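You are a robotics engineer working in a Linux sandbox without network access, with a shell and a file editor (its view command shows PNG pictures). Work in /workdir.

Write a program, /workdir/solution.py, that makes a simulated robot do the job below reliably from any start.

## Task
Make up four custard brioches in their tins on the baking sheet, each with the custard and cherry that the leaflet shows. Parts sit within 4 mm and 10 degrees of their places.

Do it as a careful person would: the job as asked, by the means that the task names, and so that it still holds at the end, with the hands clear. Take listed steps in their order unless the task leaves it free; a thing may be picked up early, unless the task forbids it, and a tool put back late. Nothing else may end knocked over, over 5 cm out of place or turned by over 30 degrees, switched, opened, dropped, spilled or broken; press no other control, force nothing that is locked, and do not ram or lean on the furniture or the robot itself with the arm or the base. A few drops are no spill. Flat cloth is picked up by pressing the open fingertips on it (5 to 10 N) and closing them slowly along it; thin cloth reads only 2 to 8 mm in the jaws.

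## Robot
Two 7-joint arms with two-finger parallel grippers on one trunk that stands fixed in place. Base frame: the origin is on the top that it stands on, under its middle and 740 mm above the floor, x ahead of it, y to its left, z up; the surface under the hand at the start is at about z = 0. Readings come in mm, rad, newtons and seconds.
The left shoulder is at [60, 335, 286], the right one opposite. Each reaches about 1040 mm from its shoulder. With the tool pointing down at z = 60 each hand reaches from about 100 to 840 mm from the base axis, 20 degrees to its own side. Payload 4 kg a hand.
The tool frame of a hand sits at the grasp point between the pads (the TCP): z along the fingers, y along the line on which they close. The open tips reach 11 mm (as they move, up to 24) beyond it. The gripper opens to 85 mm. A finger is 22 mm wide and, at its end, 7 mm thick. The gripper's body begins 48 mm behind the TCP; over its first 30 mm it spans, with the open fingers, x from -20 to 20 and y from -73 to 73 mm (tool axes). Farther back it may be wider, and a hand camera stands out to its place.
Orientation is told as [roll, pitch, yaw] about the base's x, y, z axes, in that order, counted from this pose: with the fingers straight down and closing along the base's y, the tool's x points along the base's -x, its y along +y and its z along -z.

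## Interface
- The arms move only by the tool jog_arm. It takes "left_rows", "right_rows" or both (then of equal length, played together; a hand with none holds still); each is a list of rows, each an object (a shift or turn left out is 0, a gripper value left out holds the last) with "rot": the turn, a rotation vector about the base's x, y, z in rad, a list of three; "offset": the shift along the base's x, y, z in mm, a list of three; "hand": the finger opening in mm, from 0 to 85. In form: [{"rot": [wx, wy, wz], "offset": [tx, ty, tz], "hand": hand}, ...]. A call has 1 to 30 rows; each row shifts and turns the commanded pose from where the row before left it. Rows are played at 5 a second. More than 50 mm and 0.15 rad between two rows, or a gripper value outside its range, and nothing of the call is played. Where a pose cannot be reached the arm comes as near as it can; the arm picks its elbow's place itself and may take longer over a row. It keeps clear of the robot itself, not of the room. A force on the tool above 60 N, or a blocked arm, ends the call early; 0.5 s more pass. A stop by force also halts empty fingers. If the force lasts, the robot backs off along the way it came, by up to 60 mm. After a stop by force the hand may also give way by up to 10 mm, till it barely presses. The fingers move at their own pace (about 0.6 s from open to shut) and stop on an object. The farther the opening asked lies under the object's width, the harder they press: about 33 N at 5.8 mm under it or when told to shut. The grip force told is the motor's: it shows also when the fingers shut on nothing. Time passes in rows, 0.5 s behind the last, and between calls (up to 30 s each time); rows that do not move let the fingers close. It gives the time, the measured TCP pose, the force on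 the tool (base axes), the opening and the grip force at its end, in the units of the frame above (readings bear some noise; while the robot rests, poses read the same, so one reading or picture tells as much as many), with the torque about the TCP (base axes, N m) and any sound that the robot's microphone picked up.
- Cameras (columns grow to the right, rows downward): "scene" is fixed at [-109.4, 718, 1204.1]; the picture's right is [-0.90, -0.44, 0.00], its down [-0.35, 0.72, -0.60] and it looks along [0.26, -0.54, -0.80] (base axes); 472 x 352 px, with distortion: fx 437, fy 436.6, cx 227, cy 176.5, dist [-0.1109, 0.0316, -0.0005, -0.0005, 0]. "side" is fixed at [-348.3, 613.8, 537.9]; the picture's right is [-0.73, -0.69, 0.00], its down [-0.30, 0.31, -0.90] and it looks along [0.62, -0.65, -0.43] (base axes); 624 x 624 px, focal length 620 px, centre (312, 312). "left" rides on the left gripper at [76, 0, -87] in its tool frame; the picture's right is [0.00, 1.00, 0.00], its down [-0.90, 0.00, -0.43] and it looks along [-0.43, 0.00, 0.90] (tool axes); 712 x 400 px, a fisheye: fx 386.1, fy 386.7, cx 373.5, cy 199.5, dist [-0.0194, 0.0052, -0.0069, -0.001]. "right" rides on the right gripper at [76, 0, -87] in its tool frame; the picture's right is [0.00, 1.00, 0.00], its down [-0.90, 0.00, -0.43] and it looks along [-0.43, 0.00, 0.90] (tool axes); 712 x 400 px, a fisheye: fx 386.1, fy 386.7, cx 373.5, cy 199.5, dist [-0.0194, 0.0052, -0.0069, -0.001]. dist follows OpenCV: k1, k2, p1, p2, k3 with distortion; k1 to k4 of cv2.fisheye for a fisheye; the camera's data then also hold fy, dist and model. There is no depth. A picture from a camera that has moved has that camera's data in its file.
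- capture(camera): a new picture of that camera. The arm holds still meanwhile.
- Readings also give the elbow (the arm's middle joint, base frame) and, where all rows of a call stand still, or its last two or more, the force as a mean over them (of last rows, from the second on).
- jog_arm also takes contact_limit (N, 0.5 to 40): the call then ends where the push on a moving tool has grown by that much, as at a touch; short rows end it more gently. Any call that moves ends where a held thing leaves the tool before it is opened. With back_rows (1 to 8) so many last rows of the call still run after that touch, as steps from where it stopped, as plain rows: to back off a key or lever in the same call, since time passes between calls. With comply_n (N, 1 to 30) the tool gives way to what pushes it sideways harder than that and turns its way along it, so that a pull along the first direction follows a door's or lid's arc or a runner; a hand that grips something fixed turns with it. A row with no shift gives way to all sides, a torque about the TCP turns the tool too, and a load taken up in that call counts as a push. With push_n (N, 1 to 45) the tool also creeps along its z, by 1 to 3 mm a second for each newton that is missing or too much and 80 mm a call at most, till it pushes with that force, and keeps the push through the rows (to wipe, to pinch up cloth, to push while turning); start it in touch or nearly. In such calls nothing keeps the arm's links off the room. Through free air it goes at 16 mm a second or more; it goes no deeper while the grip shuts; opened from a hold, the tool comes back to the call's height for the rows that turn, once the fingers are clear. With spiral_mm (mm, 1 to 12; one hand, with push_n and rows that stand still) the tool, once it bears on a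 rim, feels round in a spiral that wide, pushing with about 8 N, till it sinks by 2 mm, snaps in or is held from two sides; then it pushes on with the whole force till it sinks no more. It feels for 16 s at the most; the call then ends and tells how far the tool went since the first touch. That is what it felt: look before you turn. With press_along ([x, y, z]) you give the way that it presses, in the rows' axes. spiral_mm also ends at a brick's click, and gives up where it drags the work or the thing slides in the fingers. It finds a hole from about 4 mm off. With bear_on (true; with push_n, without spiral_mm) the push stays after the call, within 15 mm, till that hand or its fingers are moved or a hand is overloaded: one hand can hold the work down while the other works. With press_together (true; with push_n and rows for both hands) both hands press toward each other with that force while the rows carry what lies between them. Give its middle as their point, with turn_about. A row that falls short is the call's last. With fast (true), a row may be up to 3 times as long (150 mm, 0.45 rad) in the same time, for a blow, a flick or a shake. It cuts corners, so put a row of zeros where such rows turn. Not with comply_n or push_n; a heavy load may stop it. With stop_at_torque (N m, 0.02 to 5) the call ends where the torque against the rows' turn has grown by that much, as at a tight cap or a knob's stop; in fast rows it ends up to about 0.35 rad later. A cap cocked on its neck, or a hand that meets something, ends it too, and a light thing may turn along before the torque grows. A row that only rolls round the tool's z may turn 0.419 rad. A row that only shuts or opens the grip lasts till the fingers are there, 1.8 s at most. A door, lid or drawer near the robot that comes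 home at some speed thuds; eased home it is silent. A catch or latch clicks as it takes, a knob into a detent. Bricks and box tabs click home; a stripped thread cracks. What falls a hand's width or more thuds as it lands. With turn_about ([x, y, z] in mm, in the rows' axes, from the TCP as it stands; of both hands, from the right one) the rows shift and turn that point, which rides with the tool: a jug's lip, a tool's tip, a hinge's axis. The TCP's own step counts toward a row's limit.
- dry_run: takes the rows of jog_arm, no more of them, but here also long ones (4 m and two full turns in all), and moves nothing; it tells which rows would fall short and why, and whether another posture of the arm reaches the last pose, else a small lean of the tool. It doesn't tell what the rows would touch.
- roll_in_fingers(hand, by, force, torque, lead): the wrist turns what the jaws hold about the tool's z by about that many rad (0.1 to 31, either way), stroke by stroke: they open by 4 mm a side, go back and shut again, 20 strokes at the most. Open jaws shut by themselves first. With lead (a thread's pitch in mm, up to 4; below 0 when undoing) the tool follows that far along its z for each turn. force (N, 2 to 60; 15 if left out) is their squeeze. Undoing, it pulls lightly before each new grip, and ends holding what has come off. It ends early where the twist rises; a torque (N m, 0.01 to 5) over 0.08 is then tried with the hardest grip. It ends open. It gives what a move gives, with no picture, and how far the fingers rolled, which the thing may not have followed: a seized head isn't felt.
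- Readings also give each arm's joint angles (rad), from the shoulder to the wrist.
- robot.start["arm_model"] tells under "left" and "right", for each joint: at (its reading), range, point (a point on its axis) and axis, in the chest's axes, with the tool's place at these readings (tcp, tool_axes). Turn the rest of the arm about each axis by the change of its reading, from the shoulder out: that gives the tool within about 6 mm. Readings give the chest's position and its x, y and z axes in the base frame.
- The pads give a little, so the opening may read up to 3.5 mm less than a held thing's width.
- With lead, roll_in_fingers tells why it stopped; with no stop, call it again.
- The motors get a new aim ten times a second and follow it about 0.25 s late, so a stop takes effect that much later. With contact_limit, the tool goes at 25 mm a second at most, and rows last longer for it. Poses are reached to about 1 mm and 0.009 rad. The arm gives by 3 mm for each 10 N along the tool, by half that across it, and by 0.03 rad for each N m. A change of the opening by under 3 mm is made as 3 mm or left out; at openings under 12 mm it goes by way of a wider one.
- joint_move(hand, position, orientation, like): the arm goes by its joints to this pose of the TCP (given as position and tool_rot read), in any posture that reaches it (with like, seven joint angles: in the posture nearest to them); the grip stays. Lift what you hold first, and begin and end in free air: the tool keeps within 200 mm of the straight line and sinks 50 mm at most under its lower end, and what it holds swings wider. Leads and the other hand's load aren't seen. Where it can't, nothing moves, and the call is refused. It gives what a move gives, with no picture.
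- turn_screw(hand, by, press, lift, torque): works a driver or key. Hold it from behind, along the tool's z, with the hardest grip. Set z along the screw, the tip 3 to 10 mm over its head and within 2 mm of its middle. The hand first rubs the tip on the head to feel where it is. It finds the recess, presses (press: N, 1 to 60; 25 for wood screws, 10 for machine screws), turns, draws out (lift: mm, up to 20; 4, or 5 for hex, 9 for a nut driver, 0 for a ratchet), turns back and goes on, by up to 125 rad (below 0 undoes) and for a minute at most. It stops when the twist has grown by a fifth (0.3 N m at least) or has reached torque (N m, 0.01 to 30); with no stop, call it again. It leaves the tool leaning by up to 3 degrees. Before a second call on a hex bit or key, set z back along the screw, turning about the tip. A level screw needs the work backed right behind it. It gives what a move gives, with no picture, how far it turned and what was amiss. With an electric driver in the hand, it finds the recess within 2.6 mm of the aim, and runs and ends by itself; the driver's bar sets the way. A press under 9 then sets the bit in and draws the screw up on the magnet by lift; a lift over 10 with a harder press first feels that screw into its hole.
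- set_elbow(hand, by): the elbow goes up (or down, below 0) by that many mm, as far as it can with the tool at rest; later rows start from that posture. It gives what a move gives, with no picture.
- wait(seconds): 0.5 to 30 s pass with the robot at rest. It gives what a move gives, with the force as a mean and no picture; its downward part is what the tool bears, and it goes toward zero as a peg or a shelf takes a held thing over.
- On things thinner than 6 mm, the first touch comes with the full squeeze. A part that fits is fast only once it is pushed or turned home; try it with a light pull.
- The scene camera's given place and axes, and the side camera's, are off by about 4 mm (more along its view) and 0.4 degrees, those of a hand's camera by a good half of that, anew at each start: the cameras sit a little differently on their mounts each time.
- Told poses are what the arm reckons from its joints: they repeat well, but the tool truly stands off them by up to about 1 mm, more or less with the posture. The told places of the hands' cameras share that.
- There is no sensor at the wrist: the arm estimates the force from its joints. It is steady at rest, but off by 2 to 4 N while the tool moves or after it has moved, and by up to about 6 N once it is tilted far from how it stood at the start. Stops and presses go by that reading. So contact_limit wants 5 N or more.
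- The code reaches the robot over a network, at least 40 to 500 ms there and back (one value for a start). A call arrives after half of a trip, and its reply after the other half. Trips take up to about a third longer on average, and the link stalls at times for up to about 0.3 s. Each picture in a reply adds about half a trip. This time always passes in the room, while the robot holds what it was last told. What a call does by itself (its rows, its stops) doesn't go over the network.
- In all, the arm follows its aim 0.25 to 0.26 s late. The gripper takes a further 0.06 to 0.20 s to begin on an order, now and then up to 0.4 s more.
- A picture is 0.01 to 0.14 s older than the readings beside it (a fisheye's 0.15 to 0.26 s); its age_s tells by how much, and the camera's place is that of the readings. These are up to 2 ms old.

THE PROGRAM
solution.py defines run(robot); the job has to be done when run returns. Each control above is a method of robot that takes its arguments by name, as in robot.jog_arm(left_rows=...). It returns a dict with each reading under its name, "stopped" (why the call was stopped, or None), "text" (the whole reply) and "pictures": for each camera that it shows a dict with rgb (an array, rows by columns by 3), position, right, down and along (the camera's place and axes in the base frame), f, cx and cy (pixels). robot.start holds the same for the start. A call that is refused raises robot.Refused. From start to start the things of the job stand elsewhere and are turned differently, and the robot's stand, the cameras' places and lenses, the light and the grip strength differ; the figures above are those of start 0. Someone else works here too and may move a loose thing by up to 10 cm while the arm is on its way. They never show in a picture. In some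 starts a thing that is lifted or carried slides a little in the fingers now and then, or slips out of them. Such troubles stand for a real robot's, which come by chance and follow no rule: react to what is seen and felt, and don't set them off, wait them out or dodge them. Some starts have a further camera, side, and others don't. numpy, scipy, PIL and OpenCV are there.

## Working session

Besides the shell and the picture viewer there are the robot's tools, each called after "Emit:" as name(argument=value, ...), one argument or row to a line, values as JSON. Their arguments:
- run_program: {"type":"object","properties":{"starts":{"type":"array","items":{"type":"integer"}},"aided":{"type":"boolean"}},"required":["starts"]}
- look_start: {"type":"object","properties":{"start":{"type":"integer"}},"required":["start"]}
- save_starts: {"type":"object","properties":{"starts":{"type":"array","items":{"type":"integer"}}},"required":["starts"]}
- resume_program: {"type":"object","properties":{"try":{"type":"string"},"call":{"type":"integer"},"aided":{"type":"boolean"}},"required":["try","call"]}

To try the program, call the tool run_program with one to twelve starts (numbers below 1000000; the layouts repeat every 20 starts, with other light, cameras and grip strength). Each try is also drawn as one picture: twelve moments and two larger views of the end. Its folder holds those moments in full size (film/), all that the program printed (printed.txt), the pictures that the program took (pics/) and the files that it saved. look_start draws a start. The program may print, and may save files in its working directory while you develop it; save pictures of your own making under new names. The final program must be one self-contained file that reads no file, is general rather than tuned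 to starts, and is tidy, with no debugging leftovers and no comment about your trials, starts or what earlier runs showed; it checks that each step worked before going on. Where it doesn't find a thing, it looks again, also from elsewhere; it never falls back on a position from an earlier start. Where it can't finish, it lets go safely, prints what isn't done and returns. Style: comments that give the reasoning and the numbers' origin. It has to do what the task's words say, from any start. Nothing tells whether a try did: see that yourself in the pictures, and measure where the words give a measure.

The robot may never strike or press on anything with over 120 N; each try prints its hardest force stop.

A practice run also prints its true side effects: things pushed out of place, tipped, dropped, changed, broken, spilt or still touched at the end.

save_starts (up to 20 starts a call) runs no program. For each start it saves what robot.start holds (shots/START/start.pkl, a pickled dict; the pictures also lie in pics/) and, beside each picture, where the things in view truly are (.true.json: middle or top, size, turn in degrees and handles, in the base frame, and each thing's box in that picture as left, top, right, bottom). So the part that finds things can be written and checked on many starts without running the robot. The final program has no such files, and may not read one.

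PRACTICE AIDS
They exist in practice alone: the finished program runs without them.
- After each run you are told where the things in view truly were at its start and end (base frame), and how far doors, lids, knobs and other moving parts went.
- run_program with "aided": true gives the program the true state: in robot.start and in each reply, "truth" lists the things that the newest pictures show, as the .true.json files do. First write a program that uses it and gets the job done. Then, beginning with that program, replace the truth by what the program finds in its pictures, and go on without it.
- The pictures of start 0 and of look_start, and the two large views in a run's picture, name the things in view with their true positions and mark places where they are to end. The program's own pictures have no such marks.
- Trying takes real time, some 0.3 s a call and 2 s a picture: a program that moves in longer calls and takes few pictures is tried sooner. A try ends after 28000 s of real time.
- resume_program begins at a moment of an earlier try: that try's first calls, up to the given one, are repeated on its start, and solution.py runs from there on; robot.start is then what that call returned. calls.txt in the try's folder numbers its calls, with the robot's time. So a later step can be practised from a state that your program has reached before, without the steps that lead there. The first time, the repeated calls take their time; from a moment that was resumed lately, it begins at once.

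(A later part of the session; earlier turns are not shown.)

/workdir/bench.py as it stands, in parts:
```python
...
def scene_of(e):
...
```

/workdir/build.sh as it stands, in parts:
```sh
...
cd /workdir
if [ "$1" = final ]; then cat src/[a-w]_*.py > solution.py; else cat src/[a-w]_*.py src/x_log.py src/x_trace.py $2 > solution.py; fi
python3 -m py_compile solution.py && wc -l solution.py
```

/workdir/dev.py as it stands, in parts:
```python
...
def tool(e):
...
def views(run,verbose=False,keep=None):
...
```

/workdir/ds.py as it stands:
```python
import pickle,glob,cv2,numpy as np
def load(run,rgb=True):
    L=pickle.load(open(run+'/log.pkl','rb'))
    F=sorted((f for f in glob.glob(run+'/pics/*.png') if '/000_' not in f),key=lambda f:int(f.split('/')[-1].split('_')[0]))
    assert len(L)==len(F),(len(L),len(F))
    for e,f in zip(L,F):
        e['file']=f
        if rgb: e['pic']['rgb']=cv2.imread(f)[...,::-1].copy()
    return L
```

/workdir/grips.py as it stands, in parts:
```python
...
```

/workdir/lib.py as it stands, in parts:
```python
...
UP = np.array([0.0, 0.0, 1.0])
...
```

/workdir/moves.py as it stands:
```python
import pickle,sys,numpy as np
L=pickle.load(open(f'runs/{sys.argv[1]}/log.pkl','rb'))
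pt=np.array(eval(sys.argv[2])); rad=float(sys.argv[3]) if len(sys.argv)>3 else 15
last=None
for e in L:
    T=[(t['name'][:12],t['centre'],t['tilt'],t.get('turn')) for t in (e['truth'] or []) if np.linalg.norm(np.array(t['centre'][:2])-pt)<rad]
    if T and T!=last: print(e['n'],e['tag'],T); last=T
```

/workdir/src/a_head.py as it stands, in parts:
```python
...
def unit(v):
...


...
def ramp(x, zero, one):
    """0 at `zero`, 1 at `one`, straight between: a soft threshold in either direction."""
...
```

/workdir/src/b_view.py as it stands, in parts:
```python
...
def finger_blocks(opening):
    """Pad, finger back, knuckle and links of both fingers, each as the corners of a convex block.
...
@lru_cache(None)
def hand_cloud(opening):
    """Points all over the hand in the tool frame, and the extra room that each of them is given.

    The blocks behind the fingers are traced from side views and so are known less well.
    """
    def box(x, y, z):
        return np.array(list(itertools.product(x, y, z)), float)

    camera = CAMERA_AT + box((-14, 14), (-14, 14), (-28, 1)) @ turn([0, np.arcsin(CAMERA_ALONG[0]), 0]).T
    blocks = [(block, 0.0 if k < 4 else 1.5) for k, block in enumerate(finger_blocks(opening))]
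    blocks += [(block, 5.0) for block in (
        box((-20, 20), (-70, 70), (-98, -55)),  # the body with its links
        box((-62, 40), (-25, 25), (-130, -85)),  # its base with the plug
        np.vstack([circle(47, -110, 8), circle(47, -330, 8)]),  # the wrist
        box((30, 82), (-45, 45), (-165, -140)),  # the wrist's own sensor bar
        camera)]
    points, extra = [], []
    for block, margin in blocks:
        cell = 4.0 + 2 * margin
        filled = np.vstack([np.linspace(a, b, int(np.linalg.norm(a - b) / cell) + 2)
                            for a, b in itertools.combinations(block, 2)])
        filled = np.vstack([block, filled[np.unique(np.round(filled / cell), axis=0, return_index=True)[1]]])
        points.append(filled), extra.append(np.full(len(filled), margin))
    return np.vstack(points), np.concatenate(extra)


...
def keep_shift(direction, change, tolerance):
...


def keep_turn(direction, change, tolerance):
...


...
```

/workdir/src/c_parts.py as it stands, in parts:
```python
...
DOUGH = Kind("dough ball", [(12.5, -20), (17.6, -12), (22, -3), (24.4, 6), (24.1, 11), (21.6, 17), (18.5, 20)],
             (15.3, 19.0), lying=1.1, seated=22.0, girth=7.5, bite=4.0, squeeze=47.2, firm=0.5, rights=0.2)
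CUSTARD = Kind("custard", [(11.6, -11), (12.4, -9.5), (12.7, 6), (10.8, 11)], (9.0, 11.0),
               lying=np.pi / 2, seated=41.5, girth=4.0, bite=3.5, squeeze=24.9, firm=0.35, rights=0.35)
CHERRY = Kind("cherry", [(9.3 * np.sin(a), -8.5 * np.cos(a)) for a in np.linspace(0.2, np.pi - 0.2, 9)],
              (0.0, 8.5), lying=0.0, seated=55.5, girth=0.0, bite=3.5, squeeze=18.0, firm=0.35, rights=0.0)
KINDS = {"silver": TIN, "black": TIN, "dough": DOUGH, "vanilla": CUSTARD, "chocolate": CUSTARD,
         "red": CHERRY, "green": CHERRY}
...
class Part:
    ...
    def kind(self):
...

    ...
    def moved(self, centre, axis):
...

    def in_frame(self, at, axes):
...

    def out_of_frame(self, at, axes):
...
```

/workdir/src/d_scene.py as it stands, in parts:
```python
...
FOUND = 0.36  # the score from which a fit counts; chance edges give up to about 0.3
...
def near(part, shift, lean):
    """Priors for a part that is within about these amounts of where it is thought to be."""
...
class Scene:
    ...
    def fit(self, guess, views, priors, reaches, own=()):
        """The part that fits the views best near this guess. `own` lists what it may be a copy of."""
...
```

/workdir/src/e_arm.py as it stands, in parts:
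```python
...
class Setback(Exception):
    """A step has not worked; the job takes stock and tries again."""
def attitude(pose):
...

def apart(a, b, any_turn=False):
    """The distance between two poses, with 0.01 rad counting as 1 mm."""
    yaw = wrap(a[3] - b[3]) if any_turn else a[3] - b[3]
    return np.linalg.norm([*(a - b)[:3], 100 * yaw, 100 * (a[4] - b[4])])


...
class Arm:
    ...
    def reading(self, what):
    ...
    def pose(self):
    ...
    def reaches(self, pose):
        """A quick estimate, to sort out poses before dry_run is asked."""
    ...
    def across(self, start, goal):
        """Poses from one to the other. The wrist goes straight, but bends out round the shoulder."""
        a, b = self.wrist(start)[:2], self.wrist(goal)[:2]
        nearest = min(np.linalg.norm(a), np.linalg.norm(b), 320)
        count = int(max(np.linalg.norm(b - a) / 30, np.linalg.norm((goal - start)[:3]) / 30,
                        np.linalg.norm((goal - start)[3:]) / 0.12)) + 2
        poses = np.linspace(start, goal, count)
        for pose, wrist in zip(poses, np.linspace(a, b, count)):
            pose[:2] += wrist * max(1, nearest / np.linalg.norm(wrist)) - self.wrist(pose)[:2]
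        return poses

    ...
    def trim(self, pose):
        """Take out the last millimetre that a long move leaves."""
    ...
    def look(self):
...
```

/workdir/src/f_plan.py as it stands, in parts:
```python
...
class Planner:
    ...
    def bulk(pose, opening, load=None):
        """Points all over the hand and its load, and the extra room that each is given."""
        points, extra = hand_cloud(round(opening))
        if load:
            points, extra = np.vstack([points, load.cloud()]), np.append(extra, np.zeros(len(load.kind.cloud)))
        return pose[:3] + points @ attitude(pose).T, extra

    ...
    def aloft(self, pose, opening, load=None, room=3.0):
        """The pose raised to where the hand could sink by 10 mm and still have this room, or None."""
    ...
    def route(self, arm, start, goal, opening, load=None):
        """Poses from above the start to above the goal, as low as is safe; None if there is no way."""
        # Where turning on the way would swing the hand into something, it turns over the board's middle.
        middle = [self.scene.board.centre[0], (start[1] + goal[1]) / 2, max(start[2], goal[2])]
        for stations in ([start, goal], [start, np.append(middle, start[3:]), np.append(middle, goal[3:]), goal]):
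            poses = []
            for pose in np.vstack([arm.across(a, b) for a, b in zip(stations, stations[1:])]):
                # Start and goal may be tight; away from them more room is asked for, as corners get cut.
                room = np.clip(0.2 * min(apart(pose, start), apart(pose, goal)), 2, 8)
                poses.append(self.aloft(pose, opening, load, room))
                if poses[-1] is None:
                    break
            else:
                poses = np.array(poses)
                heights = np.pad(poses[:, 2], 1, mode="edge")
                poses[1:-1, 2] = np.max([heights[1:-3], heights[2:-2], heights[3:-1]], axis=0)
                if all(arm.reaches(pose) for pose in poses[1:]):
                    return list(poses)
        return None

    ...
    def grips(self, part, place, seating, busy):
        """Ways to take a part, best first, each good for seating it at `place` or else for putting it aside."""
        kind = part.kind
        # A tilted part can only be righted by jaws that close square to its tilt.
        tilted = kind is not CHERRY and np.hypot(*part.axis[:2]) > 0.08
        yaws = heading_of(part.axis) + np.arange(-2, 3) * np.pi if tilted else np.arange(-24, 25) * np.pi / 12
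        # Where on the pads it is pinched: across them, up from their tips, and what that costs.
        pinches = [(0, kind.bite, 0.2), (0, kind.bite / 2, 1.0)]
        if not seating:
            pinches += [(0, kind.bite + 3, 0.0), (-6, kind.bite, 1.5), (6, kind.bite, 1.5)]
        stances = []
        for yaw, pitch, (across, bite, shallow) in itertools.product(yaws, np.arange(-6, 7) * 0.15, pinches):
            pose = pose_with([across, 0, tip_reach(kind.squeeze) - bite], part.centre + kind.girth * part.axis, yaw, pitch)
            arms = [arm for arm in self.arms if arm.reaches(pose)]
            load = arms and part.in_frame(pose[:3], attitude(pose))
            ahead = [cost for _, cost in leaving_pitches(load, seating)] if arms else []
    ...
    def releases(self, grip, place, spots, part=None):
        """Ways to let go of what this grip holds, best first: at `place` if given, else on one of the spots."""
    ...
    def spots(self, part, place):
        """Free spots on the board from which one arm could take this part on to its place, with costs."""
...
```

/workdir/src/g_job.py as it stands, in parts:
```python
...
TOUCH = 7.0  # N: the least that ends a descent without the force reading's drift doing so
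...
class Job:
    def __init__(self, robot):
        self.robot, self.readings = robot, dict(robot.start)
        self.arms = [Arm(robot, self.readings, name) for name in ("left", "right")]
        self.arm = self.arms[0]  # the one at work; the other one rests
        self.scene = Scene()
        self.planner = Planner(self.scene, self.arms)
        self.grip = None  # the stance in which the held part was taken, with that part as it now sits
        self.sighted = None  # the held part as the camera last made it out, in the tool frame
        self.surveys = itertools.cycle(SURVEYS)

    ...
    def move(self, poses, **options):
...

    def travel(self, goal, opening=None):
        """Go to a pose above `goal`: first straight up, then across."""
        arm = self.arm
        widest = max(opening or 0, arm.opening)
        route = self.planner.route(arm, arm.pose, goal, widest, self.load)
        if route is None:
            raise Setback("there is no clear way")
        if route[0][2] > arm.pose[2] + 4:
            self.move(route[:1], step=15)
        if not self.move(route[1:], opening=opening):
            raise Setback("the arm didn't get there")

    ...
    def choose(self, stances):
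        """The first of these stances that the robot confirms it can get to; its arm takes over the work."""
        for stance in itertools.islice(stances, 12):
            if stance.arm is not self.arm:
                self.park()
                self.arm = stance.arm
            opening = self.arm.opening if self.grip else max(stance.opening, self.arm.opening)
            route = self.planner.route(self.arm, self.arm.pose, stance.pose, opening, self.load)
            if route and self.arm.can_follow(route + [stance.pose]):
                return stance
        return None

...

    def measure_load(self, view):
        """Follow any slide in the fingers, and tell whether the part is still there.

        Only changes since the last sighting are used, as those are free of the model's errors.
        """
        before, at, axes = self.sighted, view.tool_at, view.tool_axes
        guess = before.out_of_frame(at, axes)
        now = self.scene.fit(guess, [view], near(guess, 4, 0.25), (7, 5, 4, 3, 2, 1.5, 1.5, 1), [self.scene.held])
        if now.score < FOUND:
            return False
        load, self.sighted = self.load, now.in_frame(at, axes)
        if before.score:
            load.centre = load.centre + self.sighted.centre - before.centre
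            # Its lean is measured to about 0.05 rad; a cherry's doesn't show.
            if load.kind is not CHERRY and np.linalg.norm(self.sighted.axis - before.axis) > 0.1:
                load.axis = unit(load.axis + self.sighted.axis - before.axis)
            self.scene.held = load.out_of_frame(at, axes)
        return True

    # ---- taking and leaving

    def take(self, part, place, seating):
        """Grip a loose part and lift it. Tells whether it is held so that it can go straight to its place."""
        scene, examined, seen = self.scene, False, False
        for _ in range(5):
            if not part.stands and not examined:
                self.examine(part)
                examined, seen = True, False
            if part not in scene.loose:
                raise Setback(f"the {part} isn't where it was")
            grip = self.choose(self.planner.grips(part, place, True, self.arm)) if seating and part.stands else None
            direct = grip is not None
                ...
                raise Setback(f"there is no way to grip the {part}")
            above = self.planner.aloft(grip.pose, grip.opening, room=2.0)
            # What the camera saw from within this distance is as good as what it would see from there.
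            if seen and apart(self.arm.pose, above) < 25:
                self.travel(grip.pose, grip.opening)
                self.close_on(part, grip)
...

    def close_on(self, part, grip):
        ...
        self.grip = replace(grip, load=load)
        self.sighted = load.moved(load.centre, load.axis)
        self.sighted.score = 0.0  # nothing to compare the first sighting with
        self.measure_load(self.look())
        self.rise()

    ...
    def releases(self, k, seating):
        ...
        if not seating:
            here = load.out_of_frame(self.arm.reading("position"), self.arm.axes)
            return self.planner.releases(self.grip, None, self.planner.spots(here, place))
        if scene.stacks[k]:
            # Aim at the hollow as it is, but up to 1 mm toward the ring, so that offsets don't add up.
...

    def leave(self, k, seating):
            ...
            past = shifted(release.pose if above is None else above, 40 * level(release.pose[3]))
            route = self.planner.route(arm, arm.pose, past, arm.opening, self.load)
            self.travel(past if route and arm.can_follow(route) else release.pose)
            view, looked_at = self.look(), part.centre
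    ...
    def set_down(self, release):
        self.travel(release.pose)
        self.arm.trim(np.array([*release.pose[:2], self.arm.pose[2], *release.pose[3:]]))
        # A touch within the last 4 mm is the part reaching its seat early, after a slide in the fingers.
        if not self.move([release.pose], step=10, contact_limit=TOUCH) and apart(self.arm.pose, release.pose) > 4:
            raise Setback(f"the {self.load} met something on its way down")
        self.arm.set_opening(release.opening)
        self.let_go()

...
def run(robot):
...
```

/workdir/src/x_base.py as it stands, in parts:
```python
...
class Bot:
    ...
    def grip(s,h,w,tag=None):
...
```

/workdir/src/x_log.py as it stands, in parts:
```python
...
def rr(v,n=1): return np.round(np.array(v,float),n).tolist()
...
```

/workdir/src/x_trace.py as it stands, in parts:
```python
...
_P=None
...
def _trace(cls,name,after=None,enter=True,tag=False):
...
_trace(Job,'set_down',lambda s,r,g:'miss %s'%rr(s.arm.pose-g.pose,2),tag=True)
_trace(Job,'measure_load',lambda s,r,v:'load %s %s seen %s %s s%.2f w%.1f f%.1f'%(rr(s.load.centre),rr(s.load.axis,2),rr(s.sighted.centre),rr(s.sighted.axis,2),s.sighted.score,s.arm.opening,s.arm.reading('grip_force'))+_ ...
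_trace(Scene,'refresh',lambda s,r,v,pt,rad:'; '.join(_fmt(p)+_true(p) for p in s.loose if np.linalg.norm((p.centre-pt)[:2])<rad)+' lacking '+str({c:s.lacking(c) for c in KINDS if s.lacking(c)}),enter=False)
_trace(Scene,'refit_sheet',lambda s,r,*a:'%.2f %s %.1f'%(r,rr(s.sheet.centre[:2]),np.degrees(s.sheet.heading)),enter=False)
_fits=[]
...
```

```bash
cd /workdir && for s in 240 280 340; do echo == $s; grep -A1 "^owed" runs/017_start$s/log.txt | grep -v "^owed" | grep -v "^--" | tr ';' '\n' | sort -s -k1,1r | awk '{printf "%s | ", $0} END {print ""}' | cut -c1-2000; done; cat src/x_base.py | head -70
```

```text
== 240
tipped |   47.7 48.3 f0.32 dz-20  |   47.7 48.3 f0.10 dz-20  |   47.7 48.3 f0.67 dz-1  |   47.7 47.7 f0.57 dz-20  |   47.2 47.7 f1.12 dz1  |   47.2 47.7 f0.65 dz0  |   47.2 45.9 f1.75 dz-1  |   47.2 48.0 f0.60 dz0  |   46.7 45.9 f1.58 dz0  |   46.7 47.1S f0.28 dz-1  |   46.7 46.8S(1.9) f0.82 dz-1  |   46.7 46.8 f0.90 dz0  |   46.2 45.9 f1.85 dz-1  |   46.2 45.6 f1.75 dz-1  |   46.2 46.5 f1.57 dz-1 t2 |   46.2 45.6 f1.85 dz-1  |   45.7 46.5 f1.70 dz-1  |   45.7 45.3 f1.90 <stopped in r>dz-20 t66 |   45.7 46.8S f1.18 dz0  |   45.7 44.7 f1.97 dz0  |   45.2 44.4 f1.58 dz-1  |   45.2 44.7 f2.05 <stopped in r>dz-20  |  | 
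== 280
  47.7 48.4 f0.30 dz1 t2 |   47.7 47.6 f0.88 dz-1  |   47.7 48.4 f0.53 dz-1  |   47.7 47.6 f0.88 dz-1  |   47.2 48.0 f0.85 dz0  |   47.2 48.0 f0.62 dz-1  |   47.2 47.6 f0.80 dz-1  |   47.2 47.6 f0.15 dz-20  |   46.7 47.2 f0.75 dz0  |   46.7 47.2 f0.55 dz-1  |   46.7 46.8 f1.25 dz-1  |   46.7 47.2 f0.88 dz0  |   46.2 46.8 f0.93 dz0  |   46.2 46.8 f1.07 dz1  |   46.2 46.3 f0.97 dz0  |   46.2 46.8 f1.10 dz0  |   45.7 46.1 f0.95 dz0  |   45.7 46.1S(2.0) f0.55 dz-1  |   45.7 46.1 f1.55 dz0 t2 |   45.7 46.3 f0.95 dz-1  |   45.2 45.6 f0.83 dz0  |   45.2 45.6 f1.52 dz-1  |   45.2 45.6 f1.25 dz0  |   45.2 46.1 f1.23 dz-1  |  |  | 
== 340
  47.7 48.4 f0.03 dz-20  |   47.7 48.4 f0.05 dz-20  |   47.7 48.4 f0.60 dz1  |   47.7 47.5 f0.37 dz0  |   47.2 47.5 f0.85 dz-1  |   47.2 48.0 f0.72 dz0  |   47.2 46.0 f1.30 dz-2  |   47.2 47.5S(2.0) f0.35 dz0  |   46.7 47.3 f0.75 dz-1  |   46.7 47.3 f0.77 dz0  |   46.7 45.5(1.8) f1.75 dz0  |   46.7 46.0 f1.50 dz-1  |   46.2 46.9 f1.15 dz-1  |   46.2 45.1 f1.78 dz-1 t2 |   46.2 45.5 f1.67 dz-1  |   46.2 44.9 f1.55 dz-1  |   45.7 45.5 f1.88 dz0  |   45.7 46.0 f1.73 dz0  |   45.7 46.0 f0.55 dz-1  |   45.7 46.0 f2.10 dz-1  |   45.2 45.1(1.8) f1.80 dz-1  |   45.2 45.5 f1.63 dz0  |   45.2 45.5S(1.8) f1.07 dz0  |   45.2 46.0 f1.50 dz-1  |  |  | 
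import numpy as np, pickle, time
from scipy.spatial.transform import Rotation as Rot
DOWN=np.diag([-1.,1,-1])
SH={'left':np.array([60,335,286.]),'right':np.array([60,-335,286.])}
def att(yaw,pitch): return Rot.from_euler('xyz',[0,pitch,yaw]).as_matrix()@DOWN
def ext(w): return 24.2-57.15+np.sqrt(57.15**2-(w/2-5.3)**2)
class Bot:
    def __init__(s,robot):
        s.robot=robot; s.r=robot.start; s.truth=robot.start.get('truth'); s.log=[]
        s.pose={};s.R={}
        for h in SH:
            s.pose[h]=np.r_[s.r[h+'_position'],0,0]; s.R[h]=s.meas(h)[1]
    def meas(s,h): return np.array(s.r[h+'_position']),Rot.from_euler('xyz',s.r[h+'_tool_rot']).as_matrix()@DOWN
    def rows(s,h,ways,step=45,turn=0.14,n=None):
        a=s.pose[h];R=s.R[h];out=[]
        for b in ways:
            b=np.array(b,float);d=b-a
            k=n or int(max(1,np.ceil(np.linalg.norm(d[:3])/step),np.ceil(np.linalg.norm(d[3:])/turn)))
            for i in range(1,k+1):
                q=a+d*i/k;Rn=att(q[3],q[4])
                out.append({'rot':[float(v) for v in Rot.from_matrix(Rn@R.T).as_rotvec()],'offset':[float(v) for v in d[:3]/k]});R=Rn
            a=b
        return out
    def dry(s,h,ways):
        r=s.robot.dry_run(**{h+'_rows':s.rows(h,ways,400,0.7)})
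        s.why=r['text']; return 'every row' in r['text']
    def say(s,h,tag):
        r=s.r; print(tag,h,r[h+'_position'],r[h+'_tool_rot'],r['stopped'],r['time_s'],'w',r[h+'_grip_width'],'f',r[h+'_grip_force'],r[h+'_wrist_force'],[k+str(v) for k,v in r.items() if 'sound' in k or 'hear' in k])
    def go(s,h,ways,hand=None,step=45,tag=None,settle=0,**k):
        rows=s.rows(h,ways,step)+[{}]*settle
        if hand is not None: rows[0]['hand']=hand
        for i in range(0,len(rows),30):
            s.r=s.robot.jog_arm(**{h+'_rows':rows[i:i+30]},**k)
            if s.r['stopped']: break
        s.pose[h]=np.array(ways[-1],float); s.R[h]=att(*ways[-1][3:])
        p,R=s.meas(h)
        if s.r['stopped'] or np.linalg.norm(p-s.pose[h][:3])>4:
            s.say(h,'!!short of %s'%np.round(ways[-1],2)); s.pose[h][:3]=p; s.R[h]=R
            return False
        if tag: s.say(h,tag)
        return True
    def both(s,l,r):
        n=max(len(s.rows('left',[l])),len(s.rows('right',[r])))
        s.r=s.robot.jog_arm(left_rows=s.rows('left',[l],n=n)+[{}],right_rows=s.rows('right',[r],n=n)+[{}])
        for h,q in (('left',l),('right',r)):
            s.pose[h]=np.array(q,float);s.R[h]=att(*q[3:])
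            if np.linalg.norm(s.meas(h)[0]-q[:3])>4: s.say(h,'!!short of %s'%q); s.pose[h][:3],s.R[h]=s.meas(h)
    def grip(s,h,w,tag=None):
        s.r=s.robot.jog_arm(**{h+'_rows':[{'hand':float(w)},{}]})
        if s.r['stopped']: s.pose[h][:3],s.R[h]=s.meas(h)
        if tag: s.say(h,tag)
    def trim(s,h):
        for _ in range(3):
            e=s.pose[h][:3]-s.meas(h)[0]
            if np.linalg.norm(e[:2])<0.5: break
            s.r=s.robot.jog_arm(**{h+'_rows':[{'offset':[float(v) for v in e]}]})
    def cap(s,h,tag=''):
        r=s.robot.capture(camera=h); s.truth=r.get('truth',s.truth)
        p=r['pictures'][h]
        s.log.append({'cam':h,'tag':tag,'pic':{k:v for k,v in p.items() if k!='rgb'},'r':{k:v for k,v in s.r.items() if k not in('pictures','text','truth','arm_model')},'truth':r.get('truth'),'pose':s.pose.get(h,np.zeros(5)).copy()})
        pickle.dump(s.log,open('log.pkl','wb'))
        return p
def reach_ok(h,q):
    w=np.array(q[:3])-309.5*att(q[3],q[4])[:,2]
    return 250<np.linalg.norm(w-SH[h])<715
PARK={'left':[330,480,260,0,0],'right':[330,-540,260,0,0]}
```

```bash
cd /workdir && sed -n '76,112p' runs/018_start205/log.txt | cut -c1-230
```

```text
   refresh -> dough ball@[176.8, 335.5, 32.0] t0 az79 s0.72 [true err [-1.2, 0.5, -0.0] tilt 0] lacking {}
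  #124 t158 close_on dough ball@[176.8, 335.5, 32.0] t0 az79 s0.72 right [180.44, 331.88, 55.92, -0.79, 0.3] o74 c1.6
    firmness -> w47.2 f0.23
    firmness -> w47.6 f0.17
    firmness -> w47.6 f0.12
    firmness -> w46.8 f0.55
    measure_load -> load [-1.9, 0.0, 24.5] [0.3, 0.0, -0.96] seen [-2.7, -1.0, 27.9] [0.28, 0.03, -0.96] s0.68 w46.8 f0.5 [true err [-0.4, 0.2, -0.0] tilt 0]
    firmness -> w46.8 f0.55
   close_on -> w46.8 f0.6
 #151 t188 leave 0 True
   firmness -> w46.8 f0.50
   measure_load -> load [-1.6, 0.2, 22.0] [0.3, 0.0, -0.96] seen [-2.4, -0.7, 25.4] [0.31, 0.0, -0.95] s0.68 w46.8 f0.5 [true err [-0.4, 0.1, 3.2] tilt 2]
   refit_sheet -> 0.96 [329.7, -24.5] 0.3
   check_top -> True silver tin n1 off [-2.8, 0.0] s0.75 tilt 0.4 s0.76 [true err [-1.4, 0.3, 0.0] tilt 0]
   measure_load -> load [-1.5, 0.3, 21.9] [0.3, 0.0, -0.96] seen [-2.3, -0.7, 25.3] [0.31, 0.02, -0.95] s0.65 w46.8 f0.8 [true err [0.0, 0.9, 2.8] tilt 2]
   refresh ->  lacking {}
   measure_load -> load [-1.6, 0.4, 22.0] [0.3, 0.0, -0.96] seen [-2.5, -0.6, 25.4] [0.31, -0.01, -0.95] s0.65 w46.8 f0.7 [true err [0.0, 0.6, 3.3] tilt 3]
   refresh ->  lacking {}
   firmness -> w46.8 f0.55
   measure_load -> load [-1.5, 0.6, 22.1] [0.3, 0.0, -0.96] seen [-2.4, -0.3, 25.5] [0.31, -0.0, -0.95] s0.63 w46.8 f0.7 [true err [0.4, 1.1, 3.2] tilt 2]
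   refresh ->  lacking {}
   firmness -> w46.8 f0.73
   measure_load -> load [-1.5, 0.4, 22.1] [0.3, 0.0, -0.96] seen [-2.4, -0.5, 25.5] [0.32, 0.02, -0.95] s0.63 w46.8 f1.2 [true err [-0.2, 0.9, 3.2] tilt 2]
   refresh ->  lacking {}
  !! SETBACK the place for the dough ball looks different each time
#180 t209 recover 0
 #180 t209 leave 0 False
   firmness -> w46.8 f0.45
   measure_load -> load [-1.4, -0.1, 22.2] [0.3, 0.0, -0.96] seen [-2.2, -1.1, 25.6] [0.31, 0.01, -0.95] s0.69 w46.8 f0.2 [true err [-0.5, 0.3, 3.0] tilt 3]
   refresh ->  lacking {}
  #188 t214 set_down right [430.18, 179.84, 54.18, -1.05, 0.3] o74 c0.7
   set_down -> miss [-0.08, 0.56, 1.12, -0.0, -0.0]
  refresh -> dough ball@[426.3, 184.9, 32.0] t0 az140 s0.79 [true err [-1.7, 1.9, -0.0] tilt 0] lacking {}
#201 t227 advance 0
 #201 t227 take dough ball@[426.3, 184.9, 32.0] t0 az140 s0.79 dough ball@[279.4, 25.3, 38.5] t0 az0 s0.00 True
   refresh -> dough ball@[428.4, 183.4, 32.0] t0 az58 s0.79 [true err [0.4, 0.4, -0.0] tilt 0] lacking {}
  #206 t239 close_on dough ball@[428.4, 183.4, 32.0] t0 az58 s0.79 right [428.38, 183.4, 56.69, 0.52, 0.0] o74 c0.3
```

```bash
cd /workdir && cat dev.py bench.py
```

```text
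import ds,glob,cv2,numpy as np,pickle,time
src=''.join(open(f).read() for f in sorted(glob.glob('/workdir/src/[a-w]_*.py')))
import os
if not os.path.exists('/workdir/lib.py') or open('/workdir/lib.py').read()!=src: open('/workdir/lib.py','w').write(src)
from lib import *
def tool(e):
    h=e['cam'];r=e['r'];return np.array(r[h+'_position']),Rotation.from_euler('xyz',r[h+'_tool_rot']).as_matrix()@DOWN_AXES,r[h+'_grip_width']
class E(dict):
    """log entry; e['v'] builds the View on demand (not cached), e.eye/e.px(p) are cheap"""
    def __missing__(s,k):
        if k=='v': return View(dict(s['pic'],rgb=cv2.imread(s['file'])[...,::-1].copy()),*tool(s),s['lens'])
        raise KeyError(k)
    @property
    def eye(s): return s['pic']['position']
    def px(s,p):
        v=View.__new__(View);v.picture=q=s['pic'];v.eye=q['position'];v.axes=np.array([q['right'],q['down'],q['along']]);return v.project(np.array(p,float))
    def shows(s,p,m=25):
        u=s.px(p);return m<u[0]<712-m and m<u[1]<400-m
def views(run,verbose=False,keep=None):
    L=[E(e) for e in ds.load(run,False) if e['cam'] in('left','right')]
    f=run+'/lens.pkl'
    try: M={h:Lens(*m) for h,m in pickle.load(open('/tmp/lens_'+run.split('/')[-1],'rb')).items()}
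    except Exception:
        for e in L: e['lens']=Lens(np.zeros(6),np.zeros(2))
        M={h:calibrate([e['v'] for e in [e for e in L if e['cam']==h and tool(e)[2]>60][:6]]) for h in ('left','right')}
        pickle.dump({h:(m.mount,m.cast) for h,m in M.items()},open('/tmp/lens_'+run.split('/')[-1],'wb'))
    if verbose: print(run[-7:],{h:((m.mount*[1,1,1,1e3,1e3,1e3]).round(1),m.cast.round(2)) for h,m in M.items()})
    for e in L: e['lens']=M[e['cam']]
    return [e for e in L if keep is None or keep(e)]
def draw(v,edges,im=None,S=1,col=(0,255,0)):
    if im is None: im=cv2.resize(v.picture['rgb'][...,::-1],None,fx=S,fy=S,interpolation=cv2.INTER_CUBIC)
    for u in v.project(edges): cv2.circle(im,tuple(((u+0.5)*S).astype(int)),1,col,-1)
    return im
def sheetpic(ims,cols,out):
    ims=list(ims)
    while len(ims)%cols: ims.append(ims[0]*0)
    cv2.imwrite(out,np.vstack([np.hstack(ims[i:i+cols]) for i in range(0,len(ims),cols)]))
# single close view fits on true parts (loose + seated top) and on empty places
from dev import *
import sys,collections
from multiprocessing import Pool
def colour_of(n): return next(c for c in KINDS if c in n.split())
def scene_of(e):
    T=e['truth'];sc=Scene();sh=[t for t in T if 'sheet' in t['name']]
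    c=np.array([*sh[0]['centre'][:2],0.]) if sh else np.array([5000,0,0.])
    sc.sheet=Slab(c,wrap(4*np.radians(sh[0]['yaw']))/4 if sh else 0,np.full(2,110.)); sc.board=Slab(np.zeros(3),0,np.array([1,1.]))
    for t in T:
        if 'sheet' not in t['name']:
            p=Part(colour_of(t['name']),np.array(t['centre'],float),UP); p.t=t
            if abs(p.centre[2]-12-p.kind.half)<1: p.centre[2]=12+p.kind.half
            if abs(p.centre[2]-16.5-p.kind.seated)<1.2: p.centre[2]=16.5+p.kind.seated
            sc.loose.append(p)
    return sc
def one(run):
    rng=np.random.default_rng(0);R=[]
    L=views(run,keep=lambda e:e['tag']!='survey' and e['truth'])
    for e in L[::max(1,len(L)//70)]:
        sc=scene_of(e);v=e['v']
        for p in sc.loose:
            seated=abs(p.centre[2]-16.5-p.kind.seated)<.1
            if (p.t['tilt']>3 and p.kind is not CHERRY) or not(seated or abs(p.centre[2]-12-p.kind.half)<.1) or not sc.in_plain_view(p,v): continue
            if any(q is not p and np.linalg.norm((q.centre-p.centre)[:2])<8 and q.centre[2]>p.centre[2] for q in sc.loose): continue
            g=p.moved(p.centre+[*rng.uniform(-2,2,2),0],UP)
            f=sc.fit(g,[v],upright(p.centre[2]),(5,4,3,2,1.5,1.5),[p])
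            R.append((p.colour+('*' if seated else ''),f.score,np.linalg.norm((f.centre-p.centre)[:2]),run[-3:],e['n'],p.centre))
        for c in KINDS:
            g=Part(c,v.eye+v.ray((rng.uniform(100,600),rng.uniform(40,250)))*170,UP);g.centre[2]=12+g.kind.half
            if all(np.linalg.norm((q.centre-g.centre)[:2])>55 for q in sc.loose) and sc.in_plain_view(g,v):
                R.append(('no '+c,sc.fit(g,[v],upright(g.centre[2]),(5,4,3,2,1.5,1.5)).score,0,run[-3:],e['n'],g.centre))
    return R
if __name__=='__main__':
    R=sum(Pool(2).map(one,sum((sorted(glob.glob('runs/'+a+'*')) for a in sys.argv[1:]),[])),[])
    pickle.dump(R,open('/tmp/bench.pkl','wb'))
    for c in sorted({r[0] for r in R}):
        s=np.array([r[1:3] for r in R if r[0]==c])
        if c[:2]=='no': print(c,len(s),np.percentile(s[:,0],(90,100)).round(2),end='; ')
        else: print('%-11s n%3d score'%(c,len(s)),np.percentile(s[:,0],(0,5,25,50)).round(2),'err',np.percentile(s[:,1],(50,90,100)).round(1))
```

```bash
cd /workdir && cat > held.py <<'E'
# in-hand sightings vs truth, tool frame
from bench import *
def one(run):
    rng=np.random.default_rng(0);R=[]
    for e in views(run,keep=lambda e:e['tag'] in('close_on','leave','set_down') and e['truth'] and tool(e)[2]<58):
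        at,ax,w=tool(e);sc=scene_of(e)
        c=[p for p in sc.loose if np.linalg.norm(p.centre-at-ax[:,2]*22)<12 and abs(w-p.kind.squeeze)<5 and p.t['tilt']<4]
        if not c: continue
        p=c[0];p.centre=np.array(p.t['centre'],float);sc.loose.remove(p);sc.held=p;v=e['v']
        g=p.moved(p.centre+rng.uniform(-1,1,3),UP)
        out=[]
        for pri in (near(g,4,0.25),near(g,abs(ax)@[3,0.7,3] if 0 else 2,0.1),HELD(g,ax)):
            f=sc.fit(g,[v],pri,(7,5,4,3,2,1.5,1.5,1),[p]); out.append([*((f.centre-p.centre)@ax),*((f.axis-UP)@ax)[:2]*57,f.score])
        R.append((p.colour,e['tag'],run[-3:],e['n'],np.array(out)))
    return R
def HELD(g,ax):
    def pri(c,a):
        back=np.cross(a[:,2],g.axis)
        return [keep_shift(e,(g.centre-c)@e,s) for e,s in zip(ax.T,(4,4,4))]+[keep_turn(e,back@e,s) for e,s in zip(ax.T,(0.03,0.1,0.03))]
    return pri
if __name__=='__main__':
    R=sum(Pool(2).map(one,sum((sorted(glob.glob('runs/'+a+'*')) for a in sys.argv[1:]),[])),[])
    pickle.dump(R,open('/tmp/held.pkl','wb'))
    np.set_printoptions(precision=1,suppress=True,linewidth=200)
    for c in KINDS:
        for tag in ('close_on','leave'):
            A=np.array([r[4] for r in R if r[0]==c and r[1]==tag])
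            if len(A): print('%-9s %-8s n%2d'%(c,tag,len(A)),*['\n      mean %s sd %s max %s s%.2f'%(A[:,k,:5].mean(0),A[:,k,:5].std(0),abs(A[:,k,:5]).max(0),A[:,k,5].min()) for k in (0,2)])
E
time python3 held.py 018
```

```text
silver    close_on n12 
      mean [-1.3 -0.2  0.7  1.3 -0.2] sd [0.5 0.4 0.6 0.7 0.5] max [2.  0.7 1.5 2.3 1.2] s0.65 
      mean [-1.3 -0.2  0.6  1.2 -0.1] sd [0.5 0.4 0.5 0.6 0.2] max [2.1 0.7 1.3 2.2 0.5] s0.61
silver    leave    n12 
      mean [-1.5  0.1  0.5  1.1  0.1] sd [0.6 0.4 0.7 0.6 0.6] max [2.8 0.9 1.4 2.  1.2] s0.52 
      mean [-1.5  0.1  0.5  1.   0. ] sd [0.5 0.5 0.7 0.6 0.3] max [2.7 0.8 1.2 2.  0.5] s0.52
black     close_on n15 
      mean [-1.3 -0.2  1.1  2.  -0.5] sd [0.4 0.7 0.7 0.4 0.5] max [2.3 1.7 1.9 2.7 1.4] s0.00 
      mean [-1.3 -0.2  1.   1.9 -0.2] sd [0.4 0.7 0.6 0.4 0.2] max [2.2 1.7 1.8 2.7 0.6] s0.00
black     leave    n13 
      mean [-1.2 -0.5  0.5  2.1 -0.4] sd [0.6 0.4 0.5 0.2 0.6] max [2.1 1.5 1.4 2.4 1.9] s0.00 
      mean [-1.1 -0.5  0.4  2.  -0.1] sd [0.6 0.4 0.5 0.2 0.2] max [2.  1.6 1.3 2.3 0.5] s0.00
dough     close_on n31 
      mean [-0.4 -0.3  0.7 -0.   0.2] sd [0.5 0.5 1.  0.5 0.6] max [1.4 1.5 3.3 1.1 1.6] s0.57 
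      mean [-0.4 -0.3  0.6 -0.   0. ] sd [0.5 0.5 1.  0.5 0.2] max [1.3 1.4 3.3 1.1 0.5] s0.57
dough     leave    n31 
      mean [-0.1 -0.2  0.7  0.1  0. ] sd [0.7 0.5 0.7 0.6 0.7] max [1.6 1.2 2.7 1.1 1.5] s0.56 
      mean [-0.1 -0.2  0.7  0.1 -0. ] sd [0.7 0.5 0.7 0.5 0.2] max [1.6 1.1 2.6 1.  0.4] s0.56
vanilla   close_on n12 
      mean [-0.4 -0.3  0.3  1.   0.5] sd [0.7 0.5 0.6 1.4 1.7] max [1.3 1.1 1.7 2.9 5.3] s0.70 
      mean [-0.5 -0.3  0.3  0.3  0. ] sd [0.6 0.5 0.5 0.6 0.1] max [1.5 1.2 1.3 1.  0.3] s0.62
vanilla   leave    n12 
      mean [-0.3 -0.2  0.1  0.6  0.5] sd [0.6 0.6 0.6 1.2 0.8] max [1.  1.5 1.5 2.8 1.9] s0.56 
      mean [-0.3 -0.3  0.2  0.2  0. ] sd [0.6 0.6 0.6 0.4 0.1] max [1.2 1.5 1.4 0.9 0.2] s0.55
chocolate close_on n14 
      mean [-0.2 -0.1 -0.   2.7  1.8] sd [0.6 0.7 0.6 2.4 2.8] max [1.3 1.2 1.4 9.3 6.7] s0.53 
      mean [-0.3  0.1  0.2  0.8 -0. ] sd [0.7 0.6 0.5 0.6 0.1] max [1.4 1.2 1.3 1.9 0.2] s0.49
chocolate leave    n12 
      mean [-0.2  0.   0.1  2.9  0.4] sd [0.5 0.5 0.4 1.4 0.7] max [0.9 0.9 0.8 5.  1.6] s0.62 
      mean [-0.5  0.   0.5  1.1  0. ] sd [0.5 0.5 0.4 0.5 0.1] max [1.3 0.9 1.2 2.  0.2] s0.61
red       close_on n12 
      mean [ 0.3 -0.3 -0.6  2.5  0.7] sd [0.5 0.3 0.6 1.3 0.7] max [1.  0.9 1.5 4.4 1.7] s0.89 
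      mean [ 0.4 -0.3 -0.7  0.6  0. ] sd [0.5 0.3 0.6 0.6 0. ] max [1.1 0.9 1.5 1.5 0. ] s0.90
red       leave    n12 
      mean [ 0.2 -0.1 -1.2  2.7  0.4] sd [0.3 0.5 0.4 2.  0.5] max [0.7 0.8 2.  6.9 1.3] s0.82 
      mean [ 0.3 -0.1 -1.3  0.7  0. ] sd [0.3 0.5 0.4 0.5 0. ] max [0.9 0.8 2.  1.6 0. ] s0.82
green     close_on n 7 
      mean [ 0.5  0.  -1.1  3.1  0.8] sd [0.4 0.5 0.5 0.6 0.6] max [1.2 0.9 2.3 4.  1.8] s0.94 
      mean [ 0.7 -0.  -1.2  0.9  0. ] sd [0.4 0.5 0.5 0.4 0. ] max [1.3 1.  2.5 1.2 0. ] s0.94
green     leave    n 7 
      mean [ 0.4 -0.3 -1.5  3.7  0.5] sd [0.4 0.2 0.2 0.6 0.5] max [1.1 0.6 1.8 4.9 0.9] s0.95 
      mean [ 0.5 -0.3 -1.7  0.9  0. ] sd [0.4 0.2 0.2 0.4 0. ] max [1.2 0.6 1.9 1.3 0. ] s0.94
real	0m11.802s
user	0m21.998s
sys	0m0.539s
```

```bash
cd /workdir && python3 - <<'E'
import re
def sub(f,a,b,n=1):
    s=open(f).read(); assert s.count(a)>=1,(f,a); 
    assert n!=1 or s.count(a)==1,(f,a,s.count(a))
    open(f,'w').write(s.replace(a,b))
# hand cloud for several openings
sub('src/f_plan.py','''        """Points all over the hand and its load, and the extra room that each is given."""
        points, extra = hand_cloud(round(opening))
''','''        """Points all over the hand, at one opening or several, and its load; and the extra room of each."""
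        points, extra = hand_cloud(*np.unique(np.round(opening)))
''')
sub('src/a_head.py','def hand_cloud(opening):','def hand_cloud(*openings):')
sub('src/a_head.py','''    blocks = [(block, 0.0 if k < 4 else 1.5) for k, block in enumerate(finger_blocks(opening))]
''','''    blocks = [(block, 0.0 if k < 4 else 1.5) for opening in openings for k, block in enumerate(finger_blocks(opening))]
''')
sub('src/f_plan.py','''                poses = np.array(poses)
                heights = np.pad(poses[:, 2], 1, mode="edge")
                poses[1:-1, 2] = np.max([heights[1:-3], heights[2:-2], heights[3:-1]], axis=0)
                if all(arm.reaches(pose) for pose in poses[1:]):
                    return list(poses)
''','''                poses = np.array(poses)
                poses[:, 2] = maximum_filter1d(poses[:, 2], 5)  # it climbs before it comes to a thing
                if all(arm.reaches(pose) for pose in poses[1:]):
                    return [*poses[:-1:2], poses[-1]]
''')
sub('src/a_head.py','from scipy.spatial','from scipy.ndimage import maximum_filter1d\nfrom scipy.spatial')
sub('src/e_arm.py','''        count = int(max(np.linalg.norm(b - a) / 30, np.linalg.norm((goal - start)[:3]) / 30,
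                        np.linalg.norm((goal - start)[3:]) / 0.12)) + 2
''','''        count = int(max(np.linalg.norm(b - a) / 16, np.linalg.norm((goal - start)[:3]) / 16,
                        np.linalg.norm((goal - start)[3:]) / 0.06)) + 2
''')
sub('src/g_job.py','''        widest = max(opening or 0, arm.opening)
        route = self.planner.route(arm, arm.pose, goal, widest, self.load)
        if route is None:
            raise Setback("there is no clear way")
        if route[0][2] > arm.pose[2] + 4:
''','''        route = self.route(goal, opening)
        if route is None:
            raise Setback("there is no clear way")
        if route[0][2] > arm.pose[2] + 2:
''')
sub('src/g_job.py','''    def travel(self, goal, opening=None):
''','''    def route(self, goal, opening=None):
        """The fingers change to `opening` on the way, and they reach farther the more they are shut."""
        arm = self.arm
        return self.planner.route(arm, arm.pose, goal, [arm.opening, opening or arm.opening], self.load)

    def travel(self, goal, opening=None):
''')
sub('src/g_job.py','''            opening = self.arm.opening if self.grip else max(stance.opening, self.arm.opening)
            route = self.planner.route(self.arm, self.arm.pose, stance.pose, opening, self.load)
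''','''            route = self.route(stance.pose, None if self.grip else stance.opening)
''')
sub('src/g_job.py','''            route = self.planner.route(arm, arm.pose, past, arm.opening, self.load)
''','''            route = self.route(past)
''')
# load
s=open('src/g_job.py').read()
a=s.index('    def measure_load'); b=s.index('    # ---- taking and leaving')
s=s[:a]+'''    def measure_load(self, view):
        """Follow any slide in the fingers, and tell whether the part is still there."""
        load, guess = self.load, self.scene.held
        seen = self.scene.fit(guess, [view], near(guess, 4, 0.25), (7, 5, 4, 3, 2, 1.5, 1.5, 1), [guess])
        if seen.score < FOUND:
            return False
        seen = seen.in_frame(view.tool_at, view.tool_axes)
        # A sighting errs by about 1 mm and 0.05 rad, so it counts fully only from three times that.
        slide, lean = (seen.centre - load.centre) * [1, 0, 1], seen.axis - load.axis
        load.centre = load.centre + slide * ramp(np.linalg.norm(slide), 1.0, 3.0)
        if load.kind is not CHERRY:  # a ball's lean doesn't show
            load.axis = unit(load.axis + lean * ramp(np.linalg.norm(lean), 0.07, 0.17))
        self.scene.held = load.out_of_frame(view.tool_at, view.tool_axes)
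        return True

'''+s[b:]
open('src/g_job.py','w').write(s)
sub('src/g_job.py','''        self.sighted = None  # the held part as the camera last made it out, in the tool frame
''','')
sub('src/g_job.py','''        self.sighted = load.moved(load.centre, load.axis)
        self.sighted.score = 0.0  # nothing to compare the first sighting with
        self.measure_load(self.look())
''','')
sub('src/g_job.py','''            above = self.planner.aloft(grip.pose, grip.opening, room=2.0)
            # What the camera saw from within this distance is as good as what it would see from there.
            if seen and apart(self.arm.pose, above) < 25:
''','''            # What the camera saw from within this distance is as good as what it would see from there.
            if seen and apart(self.arm.pose, with_height(grip.pose, self.arm.pose[2])) < 25:
''')
sub('src/e_arm.py','''def apart(a''','''def with_height(pose, z):
    return np.array([*pose[:2], z, *pose[3:]])


def apart(a''')
sub('src/g_job.py','''        self.arm.trim(np.array([*release.pose[:2], self.arm.pose[2], *release.pose[3:]]))
        # A touch within the last 4 mm is the part reaching its seat early, after a slide in the fingers.
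        if not self.move([release.pose], step=10, contact_limit=TOUCH) and apart(self.arm.pose, release.pose) > 4:
            raise Setback(f"the {self.load} met something on its way down")
''','''        self.arm.trim(with_height(release.pose, self.arm.pose[2]))
        if self.move([release.pose], step=10, contact_limit=TOUCH):
            self.arm.trim(release.pose)
        elif apart(self.arm.pose, release.pose) > 4:  # nearer than that, it has only met its seat early
            raise Setback(f"the {self.load} met something on its way down")
''')
# stick to the spot
sub('src/g_job.py','''            here = load.out_of_frame(self.arm.reading("position"), self.arm.axes)
            return self.planner.releases(self.grip, None, self.planner.spots(here, place))
''','''            taken = load.out_of_frame(self.grip.pose[:3], attitude(self.grip.pose))
            return self.planner.releases(self.grip, None, self.planner.spots(taken, place))
''')
sub('src/c_parts.py','bite=4.0, squeeze=47.2, firm=0.5','bite=6.0, squeeze=46.5, firm=0.9')
sub('src/c_parts.py','squeeze=24.9, firm=0.35','squeeze=24.9, firm=0.42')
sub('src/f_plan.py','pinches = [(0, kind.bite, 0.2), (0, kind.bite / 2, 1.0)]','pinches = [(0, kind.bite, 0.2), (0, kind.bite - 1.5, 0.8), (0, kind.bite - 3, 2.0)]')
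s=open('src/x_trace.py').read()
a=s.index("_trace(Job,'measure_load'"); b=s.index("_trace(Scene,'refresh'")
s=s[:a]+'''def _inhand(s,v):
    p=s.scene.held
    T=[t for t in (_P.truth or []) if p.kind.name.split()[0] in t['name'] and (p.kind is DOUGH or p.colour in t['name'])]
    if not T: return ''
    t=min(T,key=lambda t:np.linalg.norm(np.array(t['centre'])-p.centre))
    return ' TRUE %s tilt %d vs %d'%(rr((t['centre']-v.tool_at)@v.tool_axes),t['tilt'],np.degrees(p.tilt))
_trace(Job,'measure_load',lambda s,r,v:'load %s %s seen %s s%.2f w%.1f f%.1f'%(rr(s.load.centre),rr(s.load.axis,2),rr((_fits[-1].centre-v.tool_at)@v.tool_axes),_fits[-1].score,s.arm.opening,s.arm.reading('grip_force'))+_inhand(s,v),enter=False)
'''+s[b:]
open('src/x_trace.py','w').write(s)
E
grep -n "spots(" src/*.py
```

```text
src/f_plan.py:142:        spots = [] if seating else self.spots(part, place)
src/f_plan.py:166:    def spots(self, part, place):
src/g_job.py:229:            return self.planner.releases(self.grip, None, self.planner.spots(here, place))Traceback (most recent call last):
  File "<stdin>", line 12, in <module>
  File "<stdin>", line 3, in sub
AssertionError: ('src/a_head.py', 'def hand_cloud(opening):')
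```

```bash
cd /workdir && grep -n "hand_cloud" src/*.py; wc -l src/a_head.py; ls -la src
```

```text
src/b_view.py:29:def hand_cloud(opening):
src/f_plan.py:62:        points, extra = hand_cloud(*np.unique(np.round(opening)))
56 src/a_head.py
total 176
drwxr-xr-x 2 agent agent  4096 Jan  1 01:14 .
drwxr-xr-x 8 agent agent  4096 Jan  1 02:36 ..
-rw-r--r-- 1 agent agent  1676 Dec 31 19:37 a_head.py
-rw-r--r-- 1 agent agent 19631 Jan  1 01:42 b_view.py
-rw-r--r-- 1 agent agent  8376 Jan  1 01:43 c_parts.py
-rw-r--r-- 1 agent agent 25114 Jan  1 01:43 d_scene.py
-rw-r--r-- 1 agent agent  8986 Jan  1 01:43 e_arm.py
-rw-r--r-- 1 agent agent 11095 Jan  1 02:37 f_plan.py
-rw-r--r-- 1 agent agent 17352 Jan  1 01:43 g_job.py
-rw-r--r-- 1 agent agent  3561 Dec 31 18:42 x_base.py
-rw-r--r-- 1 agent agent  1963 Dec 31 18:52 x_data.py
-rw-r--r-- 1 agent agent  2438 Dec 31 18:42 x_grip.py
-rw-r--r-- 1 agent agent  2511 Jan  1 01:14 x_grip10.py
-rw-r--r-- 1 agent agent  1723 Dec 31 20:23 x_grip2.py
-rw-r--r-- 1 agent agent  2409 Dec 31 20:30 x_grip3.py
-rw-r--r-- 1 agent agent  2589 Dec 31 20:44 x_grip4.py
-rw-r--r-- 1 agent agent  2255 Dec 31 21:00 x_grip5.py
-rw-r--r-- 1 agent agent  2699 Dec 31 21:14 x_grip6.py
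-rw-r--r-- 1 agent agent  2335 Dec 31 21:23 x_grip7.py
-rw-r--r-- 1 agent agent  2581 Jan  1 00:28 x_grip8.py
-rw-r--r-- 1 agent agent  2724 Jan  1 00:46 x_grip9.py
-rw-r--r-- 1 agent agent  1451 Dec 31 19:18 x_log.py
-rw-r--r-- 1 agent agent  1012 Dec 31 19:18 x_survey.py
-rw-r--r-- 1 agent agent  3186 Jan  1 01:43 x_trace.py
```

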